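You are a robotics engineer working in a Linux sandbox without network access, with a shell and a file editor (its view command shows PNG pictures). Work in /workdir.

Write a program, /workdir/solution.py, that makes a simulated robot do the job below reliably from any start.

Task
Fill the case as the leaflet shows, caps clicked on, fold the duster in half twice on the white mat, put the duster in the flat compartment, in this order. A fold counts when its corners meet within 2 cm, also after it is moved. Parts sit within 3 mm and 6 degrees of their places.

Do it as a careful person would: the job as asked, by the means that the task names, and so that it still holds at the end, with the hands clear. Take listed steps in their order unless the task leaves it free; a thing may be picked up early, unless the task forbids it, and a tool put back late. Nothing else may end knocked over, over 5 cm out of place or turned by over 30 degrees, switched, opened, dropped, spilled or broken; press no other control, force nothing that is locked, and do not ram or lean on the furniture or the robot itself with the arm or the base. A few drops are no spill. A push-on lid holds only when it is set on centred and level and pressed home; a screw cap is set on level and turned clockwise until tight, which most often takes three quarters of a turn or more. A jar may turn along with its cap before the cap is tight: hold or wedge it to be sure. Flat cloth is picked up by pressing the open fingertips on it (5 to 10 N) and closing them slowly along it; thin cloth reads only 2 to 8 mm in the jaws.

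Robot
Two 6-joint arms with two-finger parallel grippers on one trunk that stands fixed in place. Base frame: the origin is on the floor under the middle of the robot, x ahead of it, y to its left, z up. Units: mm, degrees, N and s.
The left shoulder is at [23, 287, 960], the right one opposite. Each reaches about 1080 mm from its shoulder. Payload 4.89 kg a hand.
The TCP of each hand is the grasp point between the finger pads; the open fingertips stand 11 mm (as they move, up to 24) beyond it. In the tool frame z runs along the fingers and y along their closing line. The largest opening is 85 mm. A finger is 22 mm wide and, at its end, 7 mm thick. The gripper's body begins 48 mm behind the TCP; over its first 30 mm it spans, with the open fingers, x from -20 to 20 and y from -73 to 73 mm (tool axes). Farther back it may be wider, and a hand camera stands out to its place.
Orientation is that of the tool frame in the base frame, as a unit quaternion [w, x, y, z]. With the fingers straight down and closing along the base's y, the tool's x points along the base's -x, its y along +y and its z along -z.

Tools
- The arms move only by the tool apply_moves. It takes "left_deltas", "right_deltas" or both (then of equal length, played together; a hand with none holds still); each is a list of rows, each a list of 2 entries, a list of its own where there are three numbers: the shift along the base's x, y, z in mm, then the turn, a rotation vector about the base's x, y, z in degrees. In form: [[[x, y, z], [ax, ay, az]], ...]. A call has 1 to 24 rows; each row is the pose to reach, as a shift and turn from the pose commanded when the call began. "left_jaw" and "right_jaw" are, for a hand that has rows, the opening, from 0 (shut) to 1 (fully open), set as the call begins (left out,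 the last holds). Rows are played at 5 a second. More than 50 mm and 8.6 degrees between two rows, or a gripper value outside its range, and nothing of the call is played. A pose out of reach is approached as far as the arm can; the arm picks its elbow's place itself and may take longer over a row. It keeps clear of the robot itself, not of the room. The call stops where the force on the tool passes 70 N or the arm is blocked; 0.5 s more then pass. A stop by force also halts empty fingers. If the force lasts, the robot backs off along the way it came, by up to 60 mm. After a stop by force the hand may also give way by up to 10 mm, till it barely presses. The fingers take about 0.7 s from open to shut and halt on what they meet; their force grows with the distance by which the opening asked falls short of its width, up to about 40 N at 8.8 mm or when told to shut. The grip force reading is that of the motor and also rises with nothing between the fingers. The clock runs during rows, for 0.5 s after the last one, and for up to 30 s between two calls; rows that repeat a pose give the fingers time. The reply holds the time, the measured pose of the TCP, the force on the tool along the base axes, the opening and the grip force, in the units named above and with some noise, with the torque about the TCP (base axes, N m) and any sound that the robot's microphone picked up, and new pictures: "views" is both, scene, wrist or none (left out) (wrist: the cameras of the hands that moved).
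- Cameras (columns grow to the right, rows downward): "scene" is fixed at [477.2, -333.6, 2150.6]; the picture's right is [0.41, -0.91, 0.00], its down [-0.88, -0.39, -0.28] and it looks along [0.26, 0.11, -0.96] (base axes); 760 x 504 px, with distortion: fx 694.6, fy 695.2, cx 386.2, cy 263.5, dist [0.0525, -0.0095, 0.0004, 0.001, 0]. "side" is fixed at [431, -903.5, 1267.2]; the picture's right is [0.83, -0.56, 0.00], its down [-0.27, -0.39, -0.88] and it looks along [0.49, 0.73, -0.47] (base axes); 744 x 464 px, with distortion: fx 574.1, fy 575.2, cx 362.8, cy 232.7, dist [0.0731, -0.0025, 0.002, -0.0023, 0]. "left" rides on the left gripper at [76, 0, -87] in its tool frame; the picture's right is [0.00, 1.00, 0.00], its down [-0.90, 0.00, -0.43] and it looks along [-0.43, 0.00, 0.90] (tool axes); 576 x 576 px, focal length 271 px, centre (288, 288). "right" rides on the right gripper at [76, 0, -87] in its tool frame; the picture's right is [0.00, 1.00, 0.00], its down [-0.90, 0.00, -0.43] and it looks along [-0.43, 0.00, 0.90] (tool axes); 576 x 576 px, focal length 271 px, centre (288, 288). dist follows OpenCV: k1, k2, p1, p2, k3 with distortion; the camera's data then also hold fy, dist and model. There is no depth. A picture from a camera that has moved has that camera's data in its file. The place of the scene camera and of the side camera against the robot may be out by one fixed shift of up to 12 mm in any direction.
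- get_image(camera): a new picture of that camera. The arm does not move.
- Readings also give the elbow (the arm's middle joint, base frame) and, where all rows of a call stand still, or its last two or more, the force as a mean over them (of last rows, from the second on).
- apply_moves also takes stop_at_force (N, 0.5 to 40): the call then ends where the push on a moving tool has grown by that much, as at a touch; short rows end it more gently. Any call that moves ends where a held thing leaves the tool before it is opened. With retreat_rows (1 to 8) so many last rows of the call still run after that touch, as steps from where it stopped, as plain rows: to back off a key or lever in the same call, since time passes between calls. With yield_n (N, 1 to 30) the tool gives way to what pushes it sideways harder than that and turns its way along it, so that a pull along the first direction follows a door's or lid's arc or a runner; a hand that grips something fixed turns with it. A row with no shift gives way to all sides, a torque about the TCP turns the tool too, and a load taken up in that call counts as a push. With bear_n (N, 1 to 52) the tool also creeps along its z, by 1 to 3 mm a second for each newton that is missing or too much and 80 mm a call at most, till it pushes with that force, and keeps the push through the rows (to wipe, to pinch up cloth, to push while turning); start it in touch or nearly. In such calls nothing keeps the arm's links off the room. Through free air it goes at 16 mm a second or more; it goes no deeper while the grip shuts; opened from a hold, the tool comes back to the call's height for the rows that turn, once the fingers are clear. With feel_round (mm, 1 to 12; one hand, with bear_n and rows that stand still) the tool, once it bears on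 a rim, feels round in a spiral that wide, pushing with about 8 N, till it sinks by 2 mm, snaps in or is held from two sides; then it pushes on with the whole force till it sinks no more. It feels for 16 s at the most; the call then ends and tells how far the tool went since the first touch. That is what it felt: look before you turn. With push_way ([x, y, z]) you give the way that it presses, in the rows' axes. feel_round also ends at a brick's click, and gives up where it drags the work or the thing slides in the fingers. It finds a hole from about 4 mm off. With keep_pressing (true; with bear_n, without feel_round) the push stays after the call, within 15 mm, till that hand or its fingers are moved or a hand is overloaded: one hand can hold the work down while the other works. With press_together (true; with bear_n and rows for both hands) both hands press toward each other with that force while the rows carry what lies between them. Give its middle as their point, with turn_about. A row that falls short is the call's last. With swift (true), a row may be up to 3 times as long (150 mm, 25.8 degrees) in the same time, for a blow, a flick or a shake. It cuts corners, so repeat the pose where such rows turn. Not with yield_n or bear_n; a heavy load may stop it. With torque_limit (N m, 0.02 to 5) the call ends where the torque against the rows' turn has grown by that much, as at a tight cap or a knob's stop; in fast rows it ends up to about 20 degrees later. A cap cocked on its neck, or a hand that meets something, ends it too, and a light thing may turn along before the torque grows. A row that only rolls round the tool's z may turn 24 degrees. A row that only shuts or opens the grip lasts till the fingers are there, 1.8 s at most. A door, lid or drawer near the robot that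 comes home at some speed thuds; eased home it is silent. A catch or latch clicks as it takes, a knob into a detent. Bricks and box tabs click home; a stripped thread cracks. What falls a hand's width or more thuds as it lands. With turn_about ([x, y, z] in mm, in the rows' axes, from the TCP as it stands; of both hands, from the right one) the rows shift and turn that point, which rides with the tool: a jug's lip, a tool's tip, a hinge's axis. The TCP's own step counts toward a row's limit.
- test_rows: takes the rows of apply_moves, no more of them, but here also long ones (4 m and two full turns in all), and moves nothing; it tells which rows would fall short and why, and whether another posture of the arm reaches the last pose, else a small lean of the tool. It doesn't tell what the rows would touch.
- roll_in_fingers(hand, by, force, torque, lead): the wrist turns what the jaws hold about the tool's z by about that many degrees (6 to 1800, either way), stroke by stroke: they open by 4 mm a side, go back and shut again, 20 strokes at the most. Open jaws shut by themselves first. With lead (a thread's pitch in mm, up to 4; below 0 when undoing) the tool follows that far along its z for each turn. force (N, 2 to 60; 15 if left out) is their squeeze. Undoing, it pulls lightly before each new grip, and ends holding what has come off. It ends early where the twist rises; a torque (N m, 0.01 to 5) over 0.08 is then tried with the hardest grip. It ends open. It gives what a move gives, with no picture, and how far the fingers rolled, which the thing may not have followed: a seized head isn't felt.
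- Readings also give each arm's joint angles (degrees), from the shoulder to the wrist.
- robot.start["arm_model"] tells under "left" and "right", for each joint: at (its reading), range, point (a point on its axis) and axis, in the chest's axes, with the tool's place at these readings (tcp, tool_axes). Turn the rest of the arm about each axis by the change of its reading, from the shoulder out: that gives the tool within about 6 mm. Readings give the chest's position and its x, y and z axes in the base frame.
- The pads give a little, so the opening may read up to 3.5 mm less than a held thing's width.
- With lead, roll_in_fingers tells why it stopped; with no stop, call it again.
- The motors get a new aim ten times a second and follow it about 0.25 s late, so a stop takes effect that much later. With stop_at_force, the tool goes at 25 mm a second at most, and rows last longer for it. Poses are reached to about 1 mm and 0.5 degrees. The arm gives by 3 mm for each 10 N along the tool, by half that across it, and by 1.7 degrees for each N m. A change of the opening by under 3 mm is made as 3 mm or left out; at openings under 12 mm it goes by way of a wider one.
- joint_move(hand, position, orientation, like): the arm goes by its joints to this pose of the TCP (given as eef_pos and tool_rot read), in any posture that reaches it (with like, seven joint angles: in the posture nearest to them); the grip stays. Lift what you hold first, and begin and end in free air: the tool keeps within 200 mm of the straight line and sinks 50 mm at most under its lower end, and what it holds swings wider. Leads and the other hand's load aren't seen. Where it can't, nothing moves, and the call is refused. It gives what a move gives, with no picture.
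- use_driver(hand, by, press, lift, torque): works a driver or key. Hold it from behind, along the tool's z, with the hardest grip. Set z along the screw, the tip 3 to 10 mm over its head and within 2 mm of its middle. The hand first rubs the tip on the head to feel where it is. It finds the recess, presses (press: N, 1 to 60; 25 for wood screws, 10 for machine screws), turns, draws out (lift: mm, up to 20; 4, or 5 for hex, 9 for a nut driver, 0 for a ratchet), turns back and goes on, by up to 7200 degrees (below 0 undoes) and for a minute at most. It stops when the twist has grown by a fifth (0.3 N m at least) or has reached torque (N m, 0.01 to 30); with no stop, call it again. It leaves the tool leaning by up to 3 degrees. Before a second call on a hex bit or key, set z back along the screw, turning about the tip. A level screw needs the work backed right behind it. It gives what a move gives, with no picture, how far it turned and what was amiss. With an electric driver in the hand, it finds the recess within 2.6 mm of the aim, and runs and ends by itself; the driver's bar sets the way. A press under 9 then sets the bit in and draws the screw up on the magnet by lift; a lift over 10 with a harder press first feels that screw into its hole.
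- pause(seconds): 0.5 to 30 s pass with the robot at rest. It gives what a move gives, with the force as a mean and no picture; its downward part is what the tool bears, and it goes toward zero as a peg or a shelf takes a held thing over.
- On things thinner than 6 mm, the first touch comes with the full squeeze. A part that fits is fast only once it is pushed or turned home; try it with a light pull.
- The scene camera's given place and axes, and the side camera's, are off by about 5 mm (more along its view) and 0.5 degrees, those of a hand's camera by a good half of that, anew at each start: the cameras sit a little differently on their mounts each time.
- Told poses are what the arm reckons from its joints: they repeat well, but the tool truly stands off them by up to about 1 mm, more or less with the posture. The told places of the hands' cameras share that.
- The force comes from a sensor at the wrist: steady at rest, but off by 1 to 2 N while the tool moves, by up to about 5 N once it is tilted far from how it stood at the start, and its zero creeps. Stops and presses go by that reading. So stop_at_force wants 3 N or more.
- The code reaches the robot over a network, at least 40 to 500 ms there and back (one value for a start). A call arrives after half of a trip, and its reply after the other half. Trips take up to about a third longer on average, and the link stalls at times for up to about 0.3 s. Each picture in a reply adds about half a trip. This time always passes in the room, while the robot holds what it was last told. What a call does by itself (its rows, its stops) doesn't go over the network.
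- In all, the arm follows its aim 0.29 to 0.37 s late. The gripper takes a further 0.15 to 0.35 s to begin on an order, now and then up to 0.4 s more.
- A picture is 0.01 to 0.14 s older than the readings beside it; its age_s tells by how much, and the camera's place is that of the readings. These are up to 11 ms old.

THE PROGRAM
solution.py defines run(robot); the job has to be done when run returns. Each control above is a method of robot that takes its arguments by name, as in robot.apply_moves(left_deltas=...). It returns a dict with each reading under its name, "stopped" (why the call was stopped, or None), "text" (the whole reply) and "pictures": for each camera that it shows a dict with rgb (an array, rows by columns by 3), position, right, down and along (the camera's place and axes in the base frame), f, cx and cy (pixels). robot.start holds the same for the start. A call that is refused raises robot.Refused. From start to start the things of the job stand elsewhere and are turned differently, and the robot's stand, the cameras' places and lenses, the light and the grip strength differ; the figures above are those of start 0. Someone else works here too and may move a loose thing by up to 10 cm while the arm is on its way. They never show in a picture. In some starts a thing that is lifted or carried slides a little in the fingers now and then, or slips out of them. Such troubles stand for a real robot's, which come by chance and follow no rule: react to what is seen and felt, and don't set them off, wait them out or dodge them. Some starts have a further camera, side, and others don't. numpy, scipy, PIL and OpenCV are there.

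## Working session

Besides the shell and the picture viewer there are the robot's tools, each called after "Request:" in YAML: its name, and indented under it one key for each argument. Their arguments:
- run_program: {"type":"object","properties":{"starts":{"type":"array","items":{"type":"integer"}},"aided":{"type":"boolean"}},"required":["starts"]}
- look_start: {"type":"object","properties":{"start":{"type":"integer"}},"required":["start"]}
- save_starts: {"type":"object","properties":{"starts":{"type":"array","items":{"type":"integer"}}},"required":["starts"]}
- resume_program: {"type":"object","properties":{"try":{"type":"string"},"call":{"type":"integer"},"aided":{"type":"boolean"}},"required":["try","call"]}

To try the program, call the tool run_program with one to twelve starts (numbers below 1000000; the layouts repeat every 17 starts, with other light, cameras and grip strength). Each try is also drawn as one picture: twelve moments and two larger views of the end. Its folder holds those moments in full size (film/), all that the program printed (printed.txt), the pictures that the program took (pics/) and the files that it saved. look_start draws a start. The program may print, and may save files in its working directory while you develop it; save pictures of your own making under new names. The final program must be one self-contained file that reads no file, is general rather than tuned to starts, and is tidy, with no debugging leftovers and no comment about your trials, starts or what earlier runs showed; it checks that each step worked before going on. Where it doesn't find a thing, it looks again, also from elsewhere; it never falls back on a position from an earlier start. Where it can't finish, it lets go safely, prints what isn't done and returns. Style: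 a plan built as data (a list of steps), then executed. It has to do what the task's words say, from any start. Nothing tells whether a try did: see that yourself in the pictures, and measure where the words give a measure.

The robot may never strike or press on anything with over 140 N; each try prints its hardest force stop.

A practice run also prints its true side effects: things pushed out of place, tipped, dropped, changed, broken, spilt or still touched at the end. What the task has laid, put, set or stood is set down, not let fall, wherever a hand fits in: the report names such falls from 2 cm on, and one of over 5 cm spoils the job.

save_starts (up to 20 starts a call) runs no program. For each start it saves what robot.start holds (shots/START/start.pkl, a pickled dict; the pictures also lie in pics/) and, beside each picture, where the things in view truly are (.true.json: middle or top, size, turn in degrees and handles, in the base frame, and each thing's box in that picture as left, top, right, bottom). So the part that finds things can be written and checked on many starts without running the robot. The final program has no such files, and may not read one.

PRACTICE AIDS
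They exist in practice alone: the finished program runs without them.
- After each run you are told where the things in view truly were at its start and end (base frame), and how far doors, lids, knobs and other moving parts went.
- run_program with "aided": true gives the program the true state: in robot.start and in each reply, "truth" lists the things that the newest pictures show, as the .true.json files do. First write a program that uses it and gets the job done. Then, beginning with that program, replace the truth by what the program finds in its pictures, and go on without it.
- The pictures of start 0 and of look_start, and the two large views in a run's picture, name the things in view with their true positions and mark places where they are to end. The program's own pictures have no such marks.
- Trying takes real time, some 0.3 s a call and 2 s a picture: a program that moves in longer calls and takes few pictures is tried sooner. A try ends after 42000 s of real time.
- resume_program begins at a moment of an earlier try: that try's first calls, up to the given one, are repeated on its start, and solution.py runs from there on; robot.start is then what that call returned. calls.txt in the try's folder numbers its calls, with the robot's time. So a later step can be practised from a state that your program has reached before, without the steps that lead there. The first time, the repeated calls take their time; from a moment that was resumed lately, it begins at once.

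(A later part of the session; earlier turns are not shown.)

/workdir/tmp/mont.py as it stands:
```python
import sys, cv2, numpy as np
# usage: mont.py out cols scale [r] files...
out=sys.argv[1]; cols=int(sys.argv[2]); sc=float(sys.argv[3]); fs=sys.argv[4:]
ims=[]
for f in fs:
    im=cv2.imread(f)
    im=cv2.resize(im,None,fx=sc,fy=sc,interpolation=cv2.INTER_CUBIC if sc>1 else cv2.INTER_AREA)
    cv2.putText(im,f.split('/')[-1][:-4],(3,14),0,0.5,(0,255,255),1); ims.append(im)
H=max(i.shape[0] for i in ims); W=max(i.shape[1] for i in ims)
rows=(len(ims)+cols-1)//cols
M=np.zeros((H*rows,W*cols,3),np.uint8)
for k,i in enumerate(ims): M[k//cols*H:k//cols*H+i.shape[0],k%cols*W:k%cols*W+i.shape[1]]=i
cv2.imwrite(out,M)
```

```bash
cd /workdir && cat src/a_base.py src/b_rig.py src/c_set.py
```

```text
"""Fill the eyepiece case, click the caps on, fold the duster twice and put it away."""
import contextlib
import itertools
from dataclasses import dataclass

import cv2
import numpy as np
from scipy.optimize import least_squares
from scipy.spatial.transform import Rotation

LEFT, RIGHT = "left", "right"
HANDS = (LEFT, RIGHT)
UP = np.array([0.0, 0.0, 1.0])
JAW_MAX = 85.0
CAMERA = np.array([76.0, 0.0, -87.0])  # hand camera in the tool frame
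TIP = 24.0  # how far the shut fingertips stand beyond the TCP


class Trouble(Exception):
    """A step cannot be finished."""


# ---------------------------------------------------------------- geometry

def vec(*values):
    return np.array(values, float)


def at(xy, z):
    return vec(xy[0], xy[1], z)


def norm(v):
    return float(np.linalg.norm(v))


def unit(v):
    return np.asarray(v, float) / max(norm(v), 1e-9)


def heading(angle):
    return vec(np.cos(np.radians(angle)), np.sin(np.radians(angle)))


def bearing(v):
    return float(np.degrees(np.arctan2(v[1], v[0])))


def wrap(angle, period=360.0):
    return (angle + period / 2) % period - period / 2


def ramp(x, zero, one):
    return np.clip((x - zero) / (one - zero), 0, 1)


def cross2(a, b):
    return a[..., 0] * b[..., 1] - a[..., 1] * b[..., 0]


def turn(axis, angle):
    return Rotation.from_euler(axis, angle, degrees=True)


def tool(yaw=0.0, lean=0.0):
    """Fingers down, closing across the bearing `yaw`, their tips leaning towards it by `lean`."""
    return turn("z", yaw) * turn("y", -lean) * Rotation.from_quat([0, 1, 0, 0])


# ---------------------------------------------------------------- arm

class Arm:
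    """Reach of one arm, from the robot's own arm model."""

    def __init__(self, model, chest):
        points = np.array(model["point"], float)
        axes = np.array(model["axis"], float)
        tcp = np.array(model["tcp"], float)
        along = np.array(model["tool_axes"], float)[2]
        flat = lambda v: v - axes[1] * (v @ axes[1])
        self.base = points[0] + chest
        self.upper = norm(flat(points[3] - points[1]))
        self.fore = norm(flat(points[4] - points[3]))
        self.hand = float((tcp - points[5]) @ along)
        wrist = tcp - self.hand * along
        self.knuckle = norm(wrist - points[5])
        self.offset = float((wrist - points[0]) @ axes[1])

    def plane(self, position, rotation):
        """Bearing of the arm's plane, and the way from the shoulder to the forearm's end."""
        along = rotation.apply(UP)
        wrist = position - self.hand * along - self.base
        radius = max(norm(wrist[:2]), abs(self.offset) + 1)
        azimuth = bearing(wrist) - np.degrees(np.arcsin(self.offset / radius))
        normal = at(heading(azimuth + 90), 0)
        end = wrist - self.offset * normal - self.knuckle * unit(np.cross(along, normal))
        return azimuth, end

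    def slack(self, position, rotation):
        """Millimetres that the arm has to spare at this pose, before it is stretched out or meets its shoulder."""
        wrist = position - self.hand * rotation.apply(UP) - self.base
        return min(self.upper + self.fore - norm(self.plane(position, rotation)[1]),
                   norm(wrist[:2]) - 280 + 0.8 * max(wrist[2] - 72, 0))

    def radial(self, position):
        return bearing(np.asarray(position)[:2] - self.base[:2])

    def eased(self, position, rotation, slack=18.0):
        """The rotation, leaned outwards or inwards no more than it takes to reach the position."""
        axis = at(heading(self.radial(position) - 90), 0)
        outwards = 1 if norm(position[:2] - self.base[:2]) > 500 else -1
        for lean in outwards * np.arange(0, 62, 2):
            leaned = Rotation.from_rotvec(axis * lean, degrees=True) * rotation
            if self.slack(position, leaned) >= slack:
                break
        return leaned

    def bend(self, position, rotation):
        """Angle of the first wrist joint, which ends at 273 degrees."""
        azimuth, end = self.plane(position, rotation)
        out, along, reach = at(heading(azimuth), 0), rotation.apply(UP), norm(end)
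        fore = np.arccos(np.clip((self.fore ** 2 + reach ** 2 - self.upper ** 2) / (2 * self.fore * reach), -1, 1))
        return float(np.degrees(np.arctan2(end @ out, end[2]) + fore + np.arctan2(along @ out, -along[2])))

    def skew(self, position, rotation):
        """Angle between the hand and the arm's plane; at 90 degrees the wrist locks."""
        normal = at(heading(self.plane(position, rotation)[0] + 90), 0)
        return float(np.degrees(np.arcsin(abs(rotation.apply(UP) @ normal))))

    def twist(self, position, rotation):
        """Turn of the last wrist joint, 0 with the camera towards the shoulder."""
        normal = at(heading(self.plane(position, rotation)[0] + 90), 0)
        local = rotation.inv().apply(normal)
        return float(np.degrees(np.arctan2(-local[0], local[1])))


# ---------------------------------------------------------------- cameras

class View:
    """One picture with the camera's place and lens."""

    def __init__(self, picture, mount=None, jaws_open=False):
        self.rgb = np.ascontiguousarray(picture["rgb"])
        self.free = np.ones(self.rgb.shape[:2], np.uint8)  # where the picture shows the room
        if mount is not None:
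            self.free[318:] = 0
            self.free[318:440, 212:364] = jaws_open
        self.told_position = np.array(picture["position"], float)
        told = np.column_stack([picture[k] for k in ("right", "down", "along")])
        self.told_axes = Rotation.from_matrix(told).as_matrix()
        self.focal = vec(picture["f"], picture.get("fy", picture["f"]))
        self.centre = vec(picture["cx"], picture["cy"]) - 0.5
        self.dist = np.array(picture.get("dist", np.zeros(5)), float)
        self.correct(np.zeros(6) if mount is None else mount)

    def correct(self, mount):
        """Apply a shift (mm) and a turn (degrees) of the camera, both in its own axes."""
        self.position = self.told_position + self.told_axes @ mount[:3]
        self.axes = self.told_axes @ Rotation.from_rotvec(mount[3:], degrees=True).as_matrix()

    def project(self, points):
        local = (np.asarray(points, float) - self.position) @ self.axes
        depth = np.maximum(local[..., 2], 1.0)
        x, y = np.clip(local[..., 0] / depth, -2, 2), np.clip(local[..., 1] / depth, -2, 2)
        k1, k2, p1, p2, k3 = self.dist
        r2 = x * x + y * y
        gain = 1 + r2 * (k1 + r2 * (k2 + r2 * k3))
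        bent = np.stack([x * gain + 2 * p1 * x * y + p2 * (r2 + 2 * x * x),
                         y * gain + 2 * p2 * x * y + p1 * (r2 + 2 * y * y)], -1)
        return bent * self.focal + self.centre

    def on_plane(self, pixels, z):
        """Where the rays through the pixels meet the height z."""
        pixels = np.asarray(pixels, float)
        scaled = ((pixels - self.centre) / self.focal).reshape(-1, 1, 2)
        ideal = cv2.undistortPoints(scaled, np.eye(3), self.dist).reshape(pixels.shape)
        rays = np.concatenate([ideal, np.ones_like(ideal[..., :1])], -1) @ self.axes.T
        return self.position + rays * ((z - self.position[2]) / rays[..., 2])[..., None]

    def sees(self, pixels):
        """Whether pixels lie in the picture and are not known to be hidden."""
        inside = ((pixels >= 2) & (pixels < vec(*self.free.shape[::-1]) - 3)).all(-1)
        return inside & (self.sample(pixels, self.free) > 0)

    def hide(self, points):
        """Take what lies behind a solid, given by points round it, for unseen."""
        cv2.fillConvexPoly(self.free, cv2.convexHull(self.project(points).round().astype(np.int32)), 0)

    def sample(self, pixels, image=None):
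        image = self.rgb if image is None else image
        grid = np.asarray(pixels, np.float32)
        flat = grid.reshape(-1, grid.shape[-2] if grid.ndim > 1 else 1, 2)
        values = cv2.remap(image, flat, None, cv2.INTER_LINEAR, borderMode=cv2.BORDER_REPLICATE)
        return values.reshape(grid.shape[:-1] + image.shape[2:])


class Plan:
    """A picture redrawn as a ground plan at one height; columns run along x, rows along y."""

    def __init__(self, view, middle, half, z, scale=1.0):
        self.view, self.scale = view, scale
        self.origin = np.asarray(middle[:2], float) - half
        xs, ys = (np.arange(0, 2 * h, scale) for h in np.broadcast_to(half, 2))
        x, y = np.meshgrid(xs + self.origin[0], ys + self.origin[1])
        self.pixels = view.project(np.stack([x, y, np.full_like(x, z)], -1))
        self.seen = view.sees(self.pixels)

    def of(self, image):
        """An image that is aligned with the picture, redrawn; zero where the picture shows nothing."""
        values = self.view.sample(self.pixels, image.astype(np.float32))
        values[~self.seen] = 0
        return values

    @property
    def rgb(self):
        return self.of(self.view.rgb)

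    def ring_mean(self, image, inner, outer):
        """For each cell, the mean of the redrawn image over a ring (mm) round it."""
        reach = np.arange(-np.ceil(outer / self.scale), np.ceil(outer / self.scale) + 1) * self.scale
        radius = np.hypot(*np.meshgrid(reach, reach))
        soft = self.scale / 2
        kernel = ramp(radius, outer + soft, outer - soft) * (ramp(radius, inner - soft, inner + soft) if inner else 1)
        return cv2.filter2D(self.of(image), -1, kernel / kernel.sum(), borderType=cv2.BORDER_CONSTANT)

    def peaks(self, score, least, apart, count):
        """(score, place) of the best cells, at least `apart` mm from each other."""
        score, found = score.astype(np.float32), []
        while len(found) < count:
            _, best, _, cell = cv2.minMaxLoc(score)
            if best < least:
                break
            found.append((best, self.place(cell)))
            cv2.circle(score, cell, int(apart / self.scale), 0, -1)
        return found

    def place(self, cells):
        return self.origin + np.asarray(cells, float) * self.scale

    def places(self):
        return self.place(np.stack(np.indices(self.seen.shape)[::-1], -1))

    def cell(self, places):
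        return (np.asarray(places, float)[..., :2] - self.origin) / self.scale


# ---------------------------------------------------------------- motion

class Rig:
    """The robot's controls, with absolute poses and the latest readings."""

    def __init__(self, robot):
        self.robot = robot
        self.reading = robot.start
        chest = np.array(robot.start["chest position"], float)
        self.arms = {hand: Arm(robot.start["arm_model"][hand], chest) for hand in HANDS}
        self.mounts = {hand: np.zeros(6) for hand in HANDS}
        self.snaps = 0

    def position(self, hand):
        return np.array(self.reading[hand + "_eef_pos"], float)

    def rotation(self, hand):
        w, x, y, z = self.reading[hand + "_tool_rot"]
        return Rotation.from_quat([x, y, z, w])

    def force(self, hand):
        return np.array(self.reading[hand + "_contact_force"], float)

    def gap(self, hand):
        return float(self.reading[hand + "_finger_gap"])

    def call(self, control, **arguments):
        reply = getattr(self.robot, control)(**arguments)
        if LEFT + "_eef_pos" in reply:
            self.reading = reply
        self.snaps += any(sound in str(reply.get("heard")) for sound in ("snap", "click"))
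        return reply

    def view(self, camera):
        reply = self.call("get_image", camera=camera)
        return View(reply["pictures"][camera], self.mounts.get(camera), camera in HANDS and self.gap(camera) > 80)

    def turning(self, hand, start, end):
        """Rotation along a leg as a function of its fraction, never through the wrist's stop."""
        first, last = (self.arms[hand].twist(*pose) for pose in (start, end))
        roll = first - last if abs(first - last) > 130 else 0.0
        rest = (end[1] * turn("z", -roll) * start[1].inv()).as_rotvec()
        angle = abs(roll) + np.degrees(norm(rest))
        return angle, lambda f: Rotation.from_rotvec(rest * f) * start[1] * turn("z", roll * f)

    def move(self, paths, jaw=None, step=46.0, spin=8.0, dwell=0, **options):
        """Take each hand through its list of (position, rotation); None keeps either as it is.

        Returns why the robot stopped early, or None.
        """
        rows = {hand: [] for hand in paths}
        now = {hand: (self.position(hand), self.rotation(hand)) for hand in paths}
        for leg in zip(*paths.values()):
            ends = {hand: (now[hand][0] if p is None else np.asarray(p, float),
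                           now[hand][1] if r is None else r) for hand, (p, r) in zip(paths, leg)}
            turns = {hand: self.turning(hand, now[hand], ends[hand]) for hand in paths}
            count = max(max(norm(ends[h][0] - now[h][0]) / step, turns[h][0] / spin) for h in paths)
            count = max(1, int(np.ceil(count - 1e-6)))
            for hand in paths:
                shift = ends[hand][0] - now[hand][0]
                rows[hand] += [(now[hand][0] + shift * i / count, turns[hand][1](i / count))
                               for i in range(1, count + 1)]
            now = ends
        for poses in rows.values():
            poses += poses[-1:] * dwell
        total = len(next(iter(rows.values())))
        size = int(np.ceil(total / np.ceil(total / 24)))
        origins = {hand: (self.position(hand), self.rotation(hand)) for hand in paths}
        for first in range(0, total, size):
            arguments = dict(options)
            for hand, poses in rows.items():
                p0, r0 = poses[first - 1] if first else origins[hand]
                arguments[hand + "_deltas"] = [
                    [(p - p0).tolist(), (r * r0.inv()).as_rotvec(degrees=True).tolist()]
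                    for p, r in poses[first:first + size]]
                opening = jaw.get(hand) if isinstance(jaw, dict) else jaw
                if opening is not None:
                    arguments[hand + "_jaw"] = float(np.clip(opening / JAW_MAX, 0, 1))
            stopped = self.call("apply_moves", **arguments)["stopped"]
            if stopped:
                return stopped
        return None

    def go(self, hand, position=None, rotation=None, **options):
        return self.move({hand: [(position, rotation)]}, **options)

    def shift(self, hands, by, **options):
        return self.move({hand: [(self.position(hand) + by, None)] for hand in hands}, **options)

    def stay(self, hands, **options):
        return self.move({hand: [(None, None)] for hand in hands}, **options)

    def travel(self, goals, level, **options):
        """Go to each hand's (position, rotation), sideways only at or above the height `level`."""
        paths = {}
        for hand, (position, rotation) in goals.items():
            arm, here, held = self.arms[hand], self.position(hand), self.rotation(hand)
            rise, above = at(here, max(here[2], level)), at(position, max(position[2], level))
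            paths[hand] = [(rise, arm.eased(rise, held, 8)), (above, arm.eased(above, rotation, 8)),
                           (position, rotation)]
        stands = {hand: [self.position(hand)] + [p for p, _ in path] for hand, path in paths.items()}
        legs = [i for i in range(3) if i == 1 or any(norm(s[i + 1] - s[i]) > 1 for s in stands.values())]
        return self.move({hand: [path[i] for i in legs] for hand, path in paths.items()}, **options)

    def viewpoint(self, hand, target, distance, yaw, lean=0.0):
        """Tool pose that has the target in the middle of the free part of the hand's picture."""
        ray = turn("y", -6).apply(UP)
        for extra in range(0, 45, 3):
            rotation = tool(yaw, lean + extra)
            position = target - rotation.apply(CAMERA + ray * distance)
            if self.arms[hand].slack(position, rotation) > 15:
                break
        return position, rotation


# ---------------------------------------------------------------- the set and its case

@dataclass
class Kind:
    """One sort of part. All are round and stand upright; heights count from the foot."""
    radius: float
    height: float
    grip: float  # height of the finger pads' hold; 0 is as low as the table allows
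    marks: list  # rings that give it away: (colours, height, inner and outer radius, share that will do)
    edges: list  # circles that show sharply: (height, radius, degrees to each side of the camera)
    count: int = 1


def eyepiece(colour):
    marks = [(colour, 62, 11.5, 14.5, 1), ("lens", 61, 0, 8, 0.9), (f"{colour} lens dark", 44, 13, 17, 0.8)]
    return Kind(18.5, 62, 46, marks, [(62, 14.9, 180), (62, 11.1, 180)])


def cap(colour, radius, count=1):
    marks = [(colour, 14, 0, radius / 2, 1), (colour, 14, radius - 4, radius - 1.5, 1),
             ("table", 7, radius + 6, radius + 10, 0.9), (f"not {colour}", 7, radius + 4, radius + 8, 1)]
    return Kind(radius, 14, 0, marks, [(14, radius - 0.1, 180)], count)


KINDS = {
    "blower": Kind(22.5, 102, 42, [("orange", 18, 10, 16, 1), ("orange", 43, 15, 22, 1), ("orange", 66, 11, 17, 1)],
                   [(71.5, 5.5, 80)]),
    "red eyepiece": eyepiece("red"),
    "yellow eyepiece": eyepiece("yellow"),
    "blue eyepiece": eyepiece("blue"),
    "tube": Kind(19.5, 78, 56, [("yellow white", 78, 16.5, 19, 1), ("yellow", 78, 16.5, 19, 0.6),
                                ("table teal white", 76, 0, 11, 0.9)], [(78, 19.1, 180), (78, 15.9, 180)]),
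    "bottle": Kind(13, 80, 48, [("white", 80, 0, 7.5, 1), ("not white", 80, 10, 15, 0.35), ("teal", 30, 0, 15, 0.3),
                                ("teal white", 25, 0, 11, 0.9), ("teal white", 55, 0, 11, 0.9),
                                ("table teal", 52, 10, 12.5, 0.5), ("not white", 10, 17, 23, 0.75)],
                   [(80, 8, 180), (65, 8.2, 70), (44, 12.7, 70)]),
    "green cap": cap("green", 22.5),
    "white cap": cap("white", 19, 3),
    "teal cap": cap("teal", 11),
}
BULB = (43.0, vec(22.8, 22.8, 35.6))  # the blower's bulb: height of its middle, and its half axes
TABLE = 740.0
WALL = TABLE + 24  # top of the case
RIM = TABLE + 22  # top of the block with the holes
BED = TABLE + 5  # floor of the holes and of the compartment
MAT = 336.0
CASE = vec(324, 198)
PITCH = 62.0
# Places in the case's own axes: from its middle towards the holes, and to the left of that.
DOTS = {"red": vec(34.5, PITCH), "yellow": vec(34.5, 0), "blue": vec(34.5, -PITCH)}
HOLES = {"red eyepiece": vec(60.5, PITCH), "yellow eyepiece": vec(60.5, 0), "blue eyepiece": vec(60.5, -PITCH),
         "blower": vec(125.5, PITCH), "bottle": vec(125.5, 0), "tube": vec(125.5, -PITCH)}
OVERLAP = 11.0  # how far a cap reaches down over its part
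COMPARTMENT = vec(-65.5, 0)
HOLLOW = vec(182, 188)  # size of the compartment


class Case:
    def __init__(self, middle, yaw):
        self.middle, self.yaw = np.asarray(middle, float), float(yaw)

    @classmethod
    def through(cls, dots):
        """The case whose dots lie at the given places."""
        names = [name for name in DOTS if name in dots]
        case = cls((0, 0), wrap(bearing(dots[names[0]] - dots[names[-1]]) - 90))
        return cls(np.mean([dots[name] - case.place(DOTS[name]) for name in names], axis=0), case.yaw)

    def place(self, local):
        local = np.asarray(local, float)
        return self.middle + local[..., :1] * heading(self.yaw) + local[..., 1:] * heading(self.yaw + 90)

    def local(self, places):
        return (np.asarray(places, float)[..., :2] - self.middle) @ np.column_stack(
            [heading(self.yaw), heading(self.yaw + 90)])
```

```bash
cd /workdir && cat src/f_outline.py
```

```text
# ---------------------------------------------------------------- the duster's outline

SIDE = 270.0  # side of the duster
EAR = 70.0  # a corner that is turned over by less than this falls open when the duster is lifted


def purple_mask(rgb, seen, least):
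    """Where a picture is more purple than `least`, after white balance."""
    rgb = cv2.GaussianBlur(rgb.astype(np.float32), (0, 0), 0.8)
    grey = rgb.min(-1)
    white = np.median(rgb[seen & (grey >= np.percentile(grey[seen], 90))], axis=0)
    r, g, b = np.moveaxis(rgb * (200 / np.maximum(white, 1)), -1, 0)
    mask = ((r + b) / 2 - g > least * (g + 25)) & (r > 0.97 * g) & (b > (1 + least / 2) * g) & (r < 1.25 * b)
    return cv2.morphologyEx((mask & seen).astype(np.uint8), cv2.MORPH_CLOSE, np.ones((3, 3)))


def fit_line(points):
    """A point on the line through the points, and its direction from the first to the last."""
    middle = points.mean(0)
    along = np.linalg.svd(points - middle, full_matrices=False)[2][0]
    return middle, along * np.sign(along @ (points[-1] - points[0]))


def meet(first, second):
    return first[0] + first[1] * cross2(second[0] - first[0], second[1]) / (cross2(first[1], second[1]) + 1e-9)


class Outline:
    """The duster's silhouette on the table, counter-clockwise in steps of 1 mm."""

    def __init__(self, plan):
        self.plan = plan
        contours, _ = cv2.findContours(purple_mask(plan.rgb, plan.seen, 0.16), cv2.RETR_EXTERNAL, cv2.CHAIN_APPROX_NONE)
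        largest = max(contours, key=cv2.contourArea, default=None)
        if largest is None or cv2.contourArea(largest) * plan.scale ** 2 < 2500:
            raise Trouble("the duster is not in view")
        hidden = cv2.dilate((~plan.seen).astype(np.uint8), np.ones((7, 7)))
        self.whole = not hidden[largest[:, 0, 1], largest[:, 0, 0]].any()
        points = plan.place(largest[:, 0])
        if cross2(points, np.roll(points, -1, 0)).sum() < 0:
            points = points[::-1]
        points = np.mean([np.roll(points, k, 0) for k in (-2, -1, 0, 1, 2)], axis=0)
        loop = np.vstack([points, points[:1]])
        run = np.concatenate([[0], np.cumsum(np.linalg.norm(np.diff(loop, axis=0), axis=1))])
        self.points = np.column_stack([np.interp(np.arange(0, run[-1]), run, loop[:, k]) for k in (0, 1)])
        moments = cv2.moments(self.points.astype(np.float32))
        self.cover = moments["m00"] / SIDE ** 2
        self.middle = vec(moments["m10"], moments["m01"]) / moments["m00"]

    def point(self, index):
        return self.points[index % len(self.points)]

    def depth(self, place):
        """How far inside the outline a place lies."""
        return cv2.pointPolygonTest(self.points.astype(np.float32), tuple(map(float, place)), True)

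    def nearest(self, place):
        return int(np.linalg.norm(self.points - place, axis=1).argmin())

    def box(self):
        """The corners of the smallest enclosing oblong that is nearly square, counter-clockwise."""
        frames = [np.array([heading(angle), heading(angle + 90)]) for angle in np.arange(0, 90, 0.5)]
        frame = min(frames, key=lambda frame: np.sum(np.ptp(self.points @ frame.T, axis=0) ** 4))
        local = self.points @ frame.T
        return [np.where(far, local.max(0), local.min(0)) @ frame for far in ((0, 0), (1, 0), (1, 1), (0, 1))]

    def ear(self):
        """The corner of the enclosing square that is missing most, and the place on the fold that cuts it off."""
        corner = min(self.box(), key=self.depth)
        return corner, self.point(self.nearest(corner) + np.arange(-12, 13)).mean(0)

    def corners(self):
        """The corners of the four-sided shape that fits the outline, counter-clockwise from the near right."""
        box = cv2.boxPoints(cv2.minAreaRect(self.points.astype(np.float32))).astype(float)
        box = np.array(sorted(box, key=lambda corner: bearing(corner - self.middle)))
        sides = []
        for first, last in zip(box, np.roll(box, -1, 0)):
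            side = first, unit(last - first)
            between = np.abs((self.points - (first + last) / 2) @ side[1]) < 0.42 * norm(last - first)
            for band in (18, 9, 5):
                near = between & (np.abs(cross2(self.points - side[0], side[1])) < band)
                side = fit_line(self.points[near]) if near.sum() > 30 else side
            sides.append(side)
        return np.array([meet(sides[i - 1], sides[i]) for i in range(4)])

    def square(self):
        """The corners, with the far one, which may be turned up, where the other three put it."""
        corners = self.corners()
        far = corners[:, 0].argmax()
        corners[far] = corners[far - 1] + corners[far - 3] - corners[far - 2]
        return corners

    def flat(self, tolerance):
        """Whether the duster lies spread out, but for an ear at its far corner."""
        return self.misfit(SIDE - 4, SIDE - 4, EAR) < tolerance

    def misfit(self, length, width, ear=0.0):
        """By how many millimetres the outline misses an oblong of this size, at its worst."""
        corners = self.square() if ear else self.corners()
        sides = np.linalg.norm(corners - np.roll(corners, 1, 0), axis=1)
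        sizes = min(np.abs(sides - np.roll([length, width] * 2, k)).max() for k in (0, 1))
        gaps = [abs(self.depth(corner)) for corner in sorted(corners, key=lambda corner: -corner[0])]
        ear = min(ear, gaps[0])
        gaps[0] -= ear
        lacking = (length * width - ear ** 2 - self.cover * SIDE ** 2) / (length + width)
        return max(sizes, *gaps, lacking, 99 * (not self.whole))

    def shortfall(self):
        """By how much the top layer ends short of the far left corner, and the way in which it does.

        Its edge shows as a sharp end to the shadow that it casts on the layer below.
        """
        far_right, corner, near_left = self.corners()[1:]
        along, inward = unit(near_left - corner), unit(far_right - corner)
        grey, (run, depth) = self.plan.rgb.mean(-1), np.mgrid[10:100, 0:49]
        rises = []
        for slant in np.arange(-0.2, 0.21, 0.02):
            cells = self.plan.cell(corner + run[..., None] * along + (depth + slant * run)[..., None] * inward)
            shade = np.log1p(cv2.remap(grey, cells.astype(np.float32), None, cv2.INTER_LINEAR))
            rises.append(np.percentile(shade[:, 4:] - shade[:, :-4], 35, axis=0) * (depth[0, 4:] + slant * 100 > 4))
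        rise = np.max(rises, axis=0)
        edges = [i + 2 for i in range(3, len(rise)) if rise[i] >= max(0.06, *rise[i - 3:i + 4])]
        return max(edges, default=0), -inward


def silhouette(view):
    """The duster in a picture, with the thin line that it makes where it is seen edge-on."""
    mask, grey = purple_mask(view.rgb, view.free > 0, 0.08), view.rgb.min(-1)
    thin = cv2.morphologyEx(grey, cv2.MORPH_BLACKHAT, np.ones((7, 7))) > 0.12 * grey + 8
    return mask | (thin & cv2.dilate(cv2.erode(mask, np.ones((3, 3))), np.ones((61, 61))) & view.free)


class Dangle:
    """The lowest end of the hanging duster, carved out of space by pictures from several sides."""

    def __init__(self, views, top):
        points = top + np.mgrid[-130:131:2.5, -130:131:2.5, -410:-90:2.5].reshape(3, -1).T
        masks = [cv2.dilate(silhouette(view), np.ones((7, 7))) for view in views]
        for view, mask in zip(views, masks):
            column, row = np.clip(view.project(points).round().astype(int), 0, len(mask) - 1).T
            points = points[mask[row, column] > 0]
        self.hold = None
        if len(points) < 200:
            return
        end = points[points[:, 2] < np.sort(points[:, 2])[3] + 4].mean(0)
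        shell = points[np.abs(np.linalg.norm(points - end, axis=1) - 28) < 6]
        if not len(shell):
            return
        self.hold, self.offset = end + unit(shell.mean(0) - end) * 19, end - top
        sights = np.array([bearing(self.hold - view.position) for view in views])
        widths = []
        for view, mask, sight in zip(views, masks, sights):
            line = self.hold + np.arange(-40, 41)[:, None] * at(heading(sight + 90), 0)
            inside = view.sample(view.project(line), mask) > 0
            widths.append(inside[40:].cumprod().sum() + inside[39::-1].cumprod().sum() - 8)
        bearings = np.arange(-90, 90, 5)
        shares = np.abs(np.sin(np.radians(bearings[:, None] - sights)))
        sizes = np.clip(shares @ widths / (shares ** 2).sum(1), 25, 60)
        self.bearing = bearings[((shares * sizes[:, None] - widths) ** 2).sum(1).argmin()]  # of the end's face
```

```bash
cd /workdir && N=0 python3 tmp/sum.py 058 2>&1 | cut -c1-200 | head -230
```

```text
== 058_start17
 locate_mat
spread [o022 0.22]
 pluck (True, 'L1.6/33')
   o037 len 295 end [ 23 43 -291] bearing 70 true 1 [-0 1 0]  catch (True, '', 'R1.6/33', [18, -0, 1])
   o051 len 354 end [ -11 41 -351] bearing 25 true 3 [-2 0 -2]  catch (True, 'tent', 'L1.6/34', [17, 0, -0])
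NOTE level span 330 [[-45, -6, -168], [18, -191, 0], [13, 5, -171], [-39, 189, 0]]
lay_triangle unroll [o063 0.56] stroke [o070 0.80] stroke [o077 0.93] [261,258,269,271] gaps [5,47,6,3]  [[-102,4,1],[7,0,1],[0,1,0],[9,1,0]] mis6.1
halve L2.0/33(-0.3 0) R2.0/34(-0.0 0) lay_halves lay_halves [o100 0.50] [135,270,132,269] gaps [0,1,2,1] [5,8,265,269,270,273] [[2,6,2],[1,8,24],[-5,4,20],[-2,3,1]] mis2.9
NOTE spare 6.0
quarter take_end lean 22 L2.0/34 [o117 0.25] [136,134,133,141] gaps [2,1,2,6] [4,5,5,7,9,11] [[1,-3,2],[4,0,3],[1,4,2],[-3,-6,1]] short0 mis6.0
stow <<#127 STOP 2 (left hand): the held thing left the tool>> take_fold True D23 L5.2/4 [o135 0.25] [139,135,135,136] gaps [2,1,0,5] [1,2,3,4,6,7] [[4,0,5],[6,2,6],[5,2,6],[0,-1,4]] short0 mis5.1 put
NOTE Done.
== 058_start19
 locate_mat
spread [o030 0.21]
 pluck (True, 'L2.4/32')
   o045 len 238 end [ -13 -47 -233] bearing -45 true 1 [ 48 -11 9]  catch (False, '', 'R0/26', [35, -11, 45])
   o058 len 238 end [ -19 -44 -233] bearing -45 true 1 [ 51 -11 8]  catch (False, '', 'R0/27', [37, -11, 45])
   o071 len 238 end [ -17 -45 -233] bearing -45 true 1 [ 48 -10 8]  catch (False, '', 'R0/24', [-32, -21, 11])
   o084 len 237 end [ -11 -45 -233] bearing -45 true 1 [42 -9 8]  catch (True, '', 'R1.7/33', [35, -13, 47])
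   o098 len 338 end [ 33 -0 -336] bearing 35 true 2 [-4 2 -2]  catch (True, '', 'L1.7/33', [19, -0, 2])
   o112 len 357 end [ -18 -22 -356] bearing -85 true 0 [-1 -2 -3]  catch (True, '', 'R1.7/33', [16, -0, -2])
   o127 len 359 end [ -16 17 -358] bearing 5 true 2 [-5 -1 -2]  catch (True, '', 'L1.7/33', [15, 0, -3])
   o141 len 355 end [ -24 -18 -353] bearing 50 true 0 [-2 -1 -4]  catch (True, '', 'R1.7/32', [16, -0, -1])
   o155 len 357 end [ -18 24 -356] bearing 35 true 2 [-4 1 -3]  catch (True, 'tent', 'L1.7/33', [19, -1, -1])
NOTE level span 333 [[25, -193, -1], [-6, 0, -177], [-50, 187, -1], [-5, 26, -147]]
lay_triangle unroll [o167 0.49] stroke [o174 0.52] stroke [o181 0.73] stroke [o188 0.82]
NOTE Could not spread the duster: it does not lie flat.
spread [o190 0.82] L1.9/25(-0.3 0)
 pluck (True, 'L1.9/25')
   o208 len 260 end [ -43 -18 -256] bearing -60 true 0 [-13 -11 7]  catch (True, '', 'R1.9/33', [-1, 0, -1])
   o222 len 343 end [ 34 -15 -341] bearing 85 true 2 [-3 -1 -3]  catch (True, '', 'L1.9/33', [23, -0, 8])
   o236 len 347 end [ -17 -16 -346] bearing -85 true 0 [-6 1 -4]  catch (True, '', 'R1.7/33', [22, -0, -3])
   o251 len 352 end [ -36 55 -346] bearing -90 true 2 [-1 1 -3]  catch (True, 'tent', 'L1.9/33', [23, 0, 10])
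NOTE level span 329 [[28, -196, -1], [-2, 4, -165], [-37, 185, -1], [6, -2, -137]]
lay_triangle unroll [o263 0.43] stroke [o270 0.50] stroke [o277 0.44]
NOTE Could not spread the duster: it does not lie flat. put_back
NOTE Not done: spread the duster; fold the duster in half; fold it in half again; put it in the compartment
== 058_start22
 locate_mat
spread [o022 0.18]
 pluck (True, 'L2/29')
   o037 len 281 end [ 35 41 -276] bearing -5 true 1 [ 3 -1 -1]  catch (True, '', 'R1.6/29', [20, 0, 8])
   o051 len 348 end [ -35 18 -346] bearing -35 true 3 [-6 3 -2]  catch (True, 'tent', 'L1.6/29', [20, 0, 8])
NOTE level span 324 [[-36, -10, -170], [33, -186, 1], [53, 12, -175], [-41, 184, 0]]
lay_triangle unroll [o063 0.57] stroke [o070 0.80] stroke [o077 0.92] [272,257,256,270] gaps [4,3,43,7]  [[-90,5,1],[4,-4,1],[-1,0,-1],[10,-1,-1]] mis7.3
halve L2.0/29(-0.2 0) R2.9/5(-0.0 0) lay_halves lay_halves [o100 0.50] [140,271,130,264] gaps [1,1,3,1] [4,4,268,269,271,272] [[1,3,2],[-3,6,26],[-5,3,25],[-3,2,1]] mis7.6
NOTE spare -7.0
quarter take_end lean 0 L2.0/29 [o117 0.25] [136,135,133,136] gaps [1,2,2,3] [2,2,3,3,4,4] [[2,0,1],[1,2,2],[0,1,3],[-2,-1,1]] short0 mis2.6
stow take_fold True D23 L2.9/29 [o134 0.25] [134,137,135,132] gaps [1,2,2,3] [1,2,2,3,4,4] [[1,-1,4],[1,1,5],[1,0,6],[-2,-2,4]] short0 mis3.1 put_back
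NOTE Done.
== 058_start26
 locate_mat
spread [o022 0.19]
 pluck (True, 'L2.4/19')
   o037 len 257 end [ 35 22 -253] bearing -5 true 1 [ 5 -1 -0]  catch (True, '', 'R1.5/29', [21, -0, 11])
   o051 len 270 end [ -67 -16 -261] bearing 65 true 2 [55 30 16]  catch (True, '', 'L2/12', [34, -44, 76])
   o065 len 266 end [ -23 -28 -264] bearing -20 true 1 [-2 1 -2]  catch (True, 'tent', 'R1.5/29', [12, -0, -6])
   o079 len 353 end [ -3 37 -351] bearing -10 true 3 [-6 1 -2]  catch (True, 'tent', 'L1.5/28', [16, -0, -4])
NOTE level span 329 [[-46, -4, -179], [20, -191, 0], [28, 8, -167], [-53, 184, 0]]
lay_triangle unroll [o091 0.49] stroke [o098 0.73] stroke [o105 0.91] [258,260,266,267] gaps [6,46,6,3]  [[-98,4,1],[8,-1,1],[-1,-1,1],[7,0,-1]] mis6.4
halve L2.0/29(-0.1 0) R2.8/5(-0.2 0) lay_halves lay_halves [o128 0.49] [140,268,128,264] gaps [1,1,2,1] [4,4,269,270,272,273] [[1,7,2],[-4,3,22],[-7,2,20],[-1,4,1]] mis7.8
NOTE spare 6.0
quarter take_end lean 0 L2.0/28 [o145 0.26] [136,138,134,141] gaps [2,1,2,4] [4,4,14,16,17,19] [[-2,-12,2],[3,3,1],[-1,2,2],[-4,-15,1]] short0 mis6.1
stow take_fold True D23 L2.8/28 [o162 0.25] [133,134,142,132] gaps [1,4,3,9] [2,4,7,9,9,11] [[-7,-4,4],[1,0,4],[-1,0,5],[-10,-1,4]] short0 mis9.5 put_back
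NOTE Done.
== 058_start28
 locate_mat
spread [o022 0.18]
 pluck (True, 'L1.6/33')
   o034 len 305 end [ -15 -32 -303] bearing -35 true 1 [-1 -2 -3]  catch (True, '', 'R1.9/33', [3, 0, -12])
   o048 len 280 end [ 15 47 -276] bearing 80 true 3 [-53 -88 27]  catch (True, 'tent', 'L1.9/33', [-5, -76, 38])
   o063 len 281 end [ -41 -34 -275] bearing -45 true 1 [ 1 3 -0]  catch (True, 'tent', 'R1.9/32', [1, 0, -2])
   o077 len 277 end [ -4 46 -273] bearing 80 true 0 [-34 -79 30]  catch (True, 'tent', 'L2.4/32', [-7, -36, 22])
   o091 len 274 end [ -21 -63 -266] bearing -65 true 1 [ 2 -8 -1]  catch (True, 'tent', 'R1.9/33', [3, 0, 1])
   o105 len 282 end [ 5 49 -278] bearing 60 true 3 [ -8 -73 24]  catch (True, 'tent', 'L1.9/33', [-31, -60, -24])
   o119 len 280 end [ -1 -61 -273] bearing -55 true 1 [-4 -3 -3]  catch (True, 'tent', 'R1.9/33', [3, 0, 2])
   o133 len 276 end [ 15 61 -268] bearing 5 true 3 [-37 -65 20]  catch (True, 'tent', 'L2.9/4', [-4, -18, 42])
   o147 len 271 end [ 16 -48 -266] bearing -60 true 1 [-2 -2 -1]  catch (True, 'tent', 'R2.9/3', [4, 0, -3])
NOTE Could not spread the duster: it could not be hung up by two corners.
spread [o163 0.14]
 pluck (True, 'L2.9/33')
   o175 len 132 end [ 24 -22 -128] bearing -20 true 0 [ 9 10 26]  catch (False, '', 'R0/24', [-19, 7, 17])
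   o188 len 134 end [ 27 -24 -129] bearing -20 true 0 [ 6 12 27]  catch (False, '', 'R0/26', [-20, 9, 15])
   o201 len 133 end [ 26 -22 -128] bearing -20 true 0 [ 7 10 26]  catch (False, '', 'R0/26', [-19, 8, 15])
   o214 len 134 end [ 27 -24 -129] bearing -20 true 0 [ 6 12 28]  catch (False, '', 'R0/25', [-21, 9, 16])
   o227 len 133 end [ 24 -22 -129] bearing -25 true 0 [ 9 10 27]  catch (False, '', 'R0/26', [-19, 8, 18])
   o240 len 133 end [ 25 -23 -128] bearing -25 true 0 [ 9 10 27]  catch (False, '', 'R0/23', [-19, 7, 19])
   o253 len 132 end [ 32 -23 -126] bearing -20 true 0 [ 0 11 25]  catch (False, '', 'R0/25', [-22, 9, 11])
   o266 len 133 end [ 25 -22 -128] bearing -25 true 0 [ 9 11 27]  catch (False, '', 'R0/26', [-19, 7, 17])
   o279 len 134 end [ 20 -24 -131] bearing -25 true 0 [13 12 30]  catch (False, '', 'R0/26', [-19, 8, 22])
NOTE Could not spread the duster: it could not be hung up by two corners. put_back
NOTE Not done: spread the duster; fold the duster in half; fold it in half again; put it in the compartment
== 058_start32
 locate_mat
spread [o022 0.21]
 pluck (True, 'L1.6/36')
   o037 len 287 end [ 7 -60 -281] bearing 10 true 1 [ 0 0 -2]  catch (True, '', 'R1.6/35', [20, 0, 3])
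   o051 len 349 end [ -7 39 -346] bearing 25 true 3 [-4 1 -3]  catch (True, 'tent', 'L1.6/36', [18, -0, -2])
NOTE level span 326 [[-44, -9, -168], [28, -190, 0], [10, 7, -172], [-47, 186, 0]]
lay_triangle unroll [o063 0.55] stroke [o070 0.79] stroke [o077 0.93] [260,259,269,270] gaps [5,47,7,3]  [[-100,7,2],[6,-3,1],[-2,-1,0],[9,0,-1]] mis6.9
halve L3.2/5(-0.3 0) R2.0/36(-0.0 0) lay_halves lay_halves [o100 0.50] [139,271,127,267] gaps [0,1,2,0] [4,7,266,268,271,273] [[2,4,2],[0,8,25],[-5,3,24],[-1,2,1]] mis7.4
NOTE spare 6.0
quarter take_end lean 0 L2.8/13 [o117 0.26] [136,139,133,143] gaps [3,0,3,4] [4,4,17,19,20,22] [[-2,-16,2],[3,0,1],[0,3,1],[-5,-18,1]] short0 mis8.4
stow take_fold True D23 L4.4/5 [o134 0.26] [136,136,140,135] gaps [1,4,3,8] [1,2,9,9,10,10] [[-6,-5,4],[1,1,4],[1,0,5],[-8,-4,4]] short0 mis8.2 put_back
NOTE Done.
```

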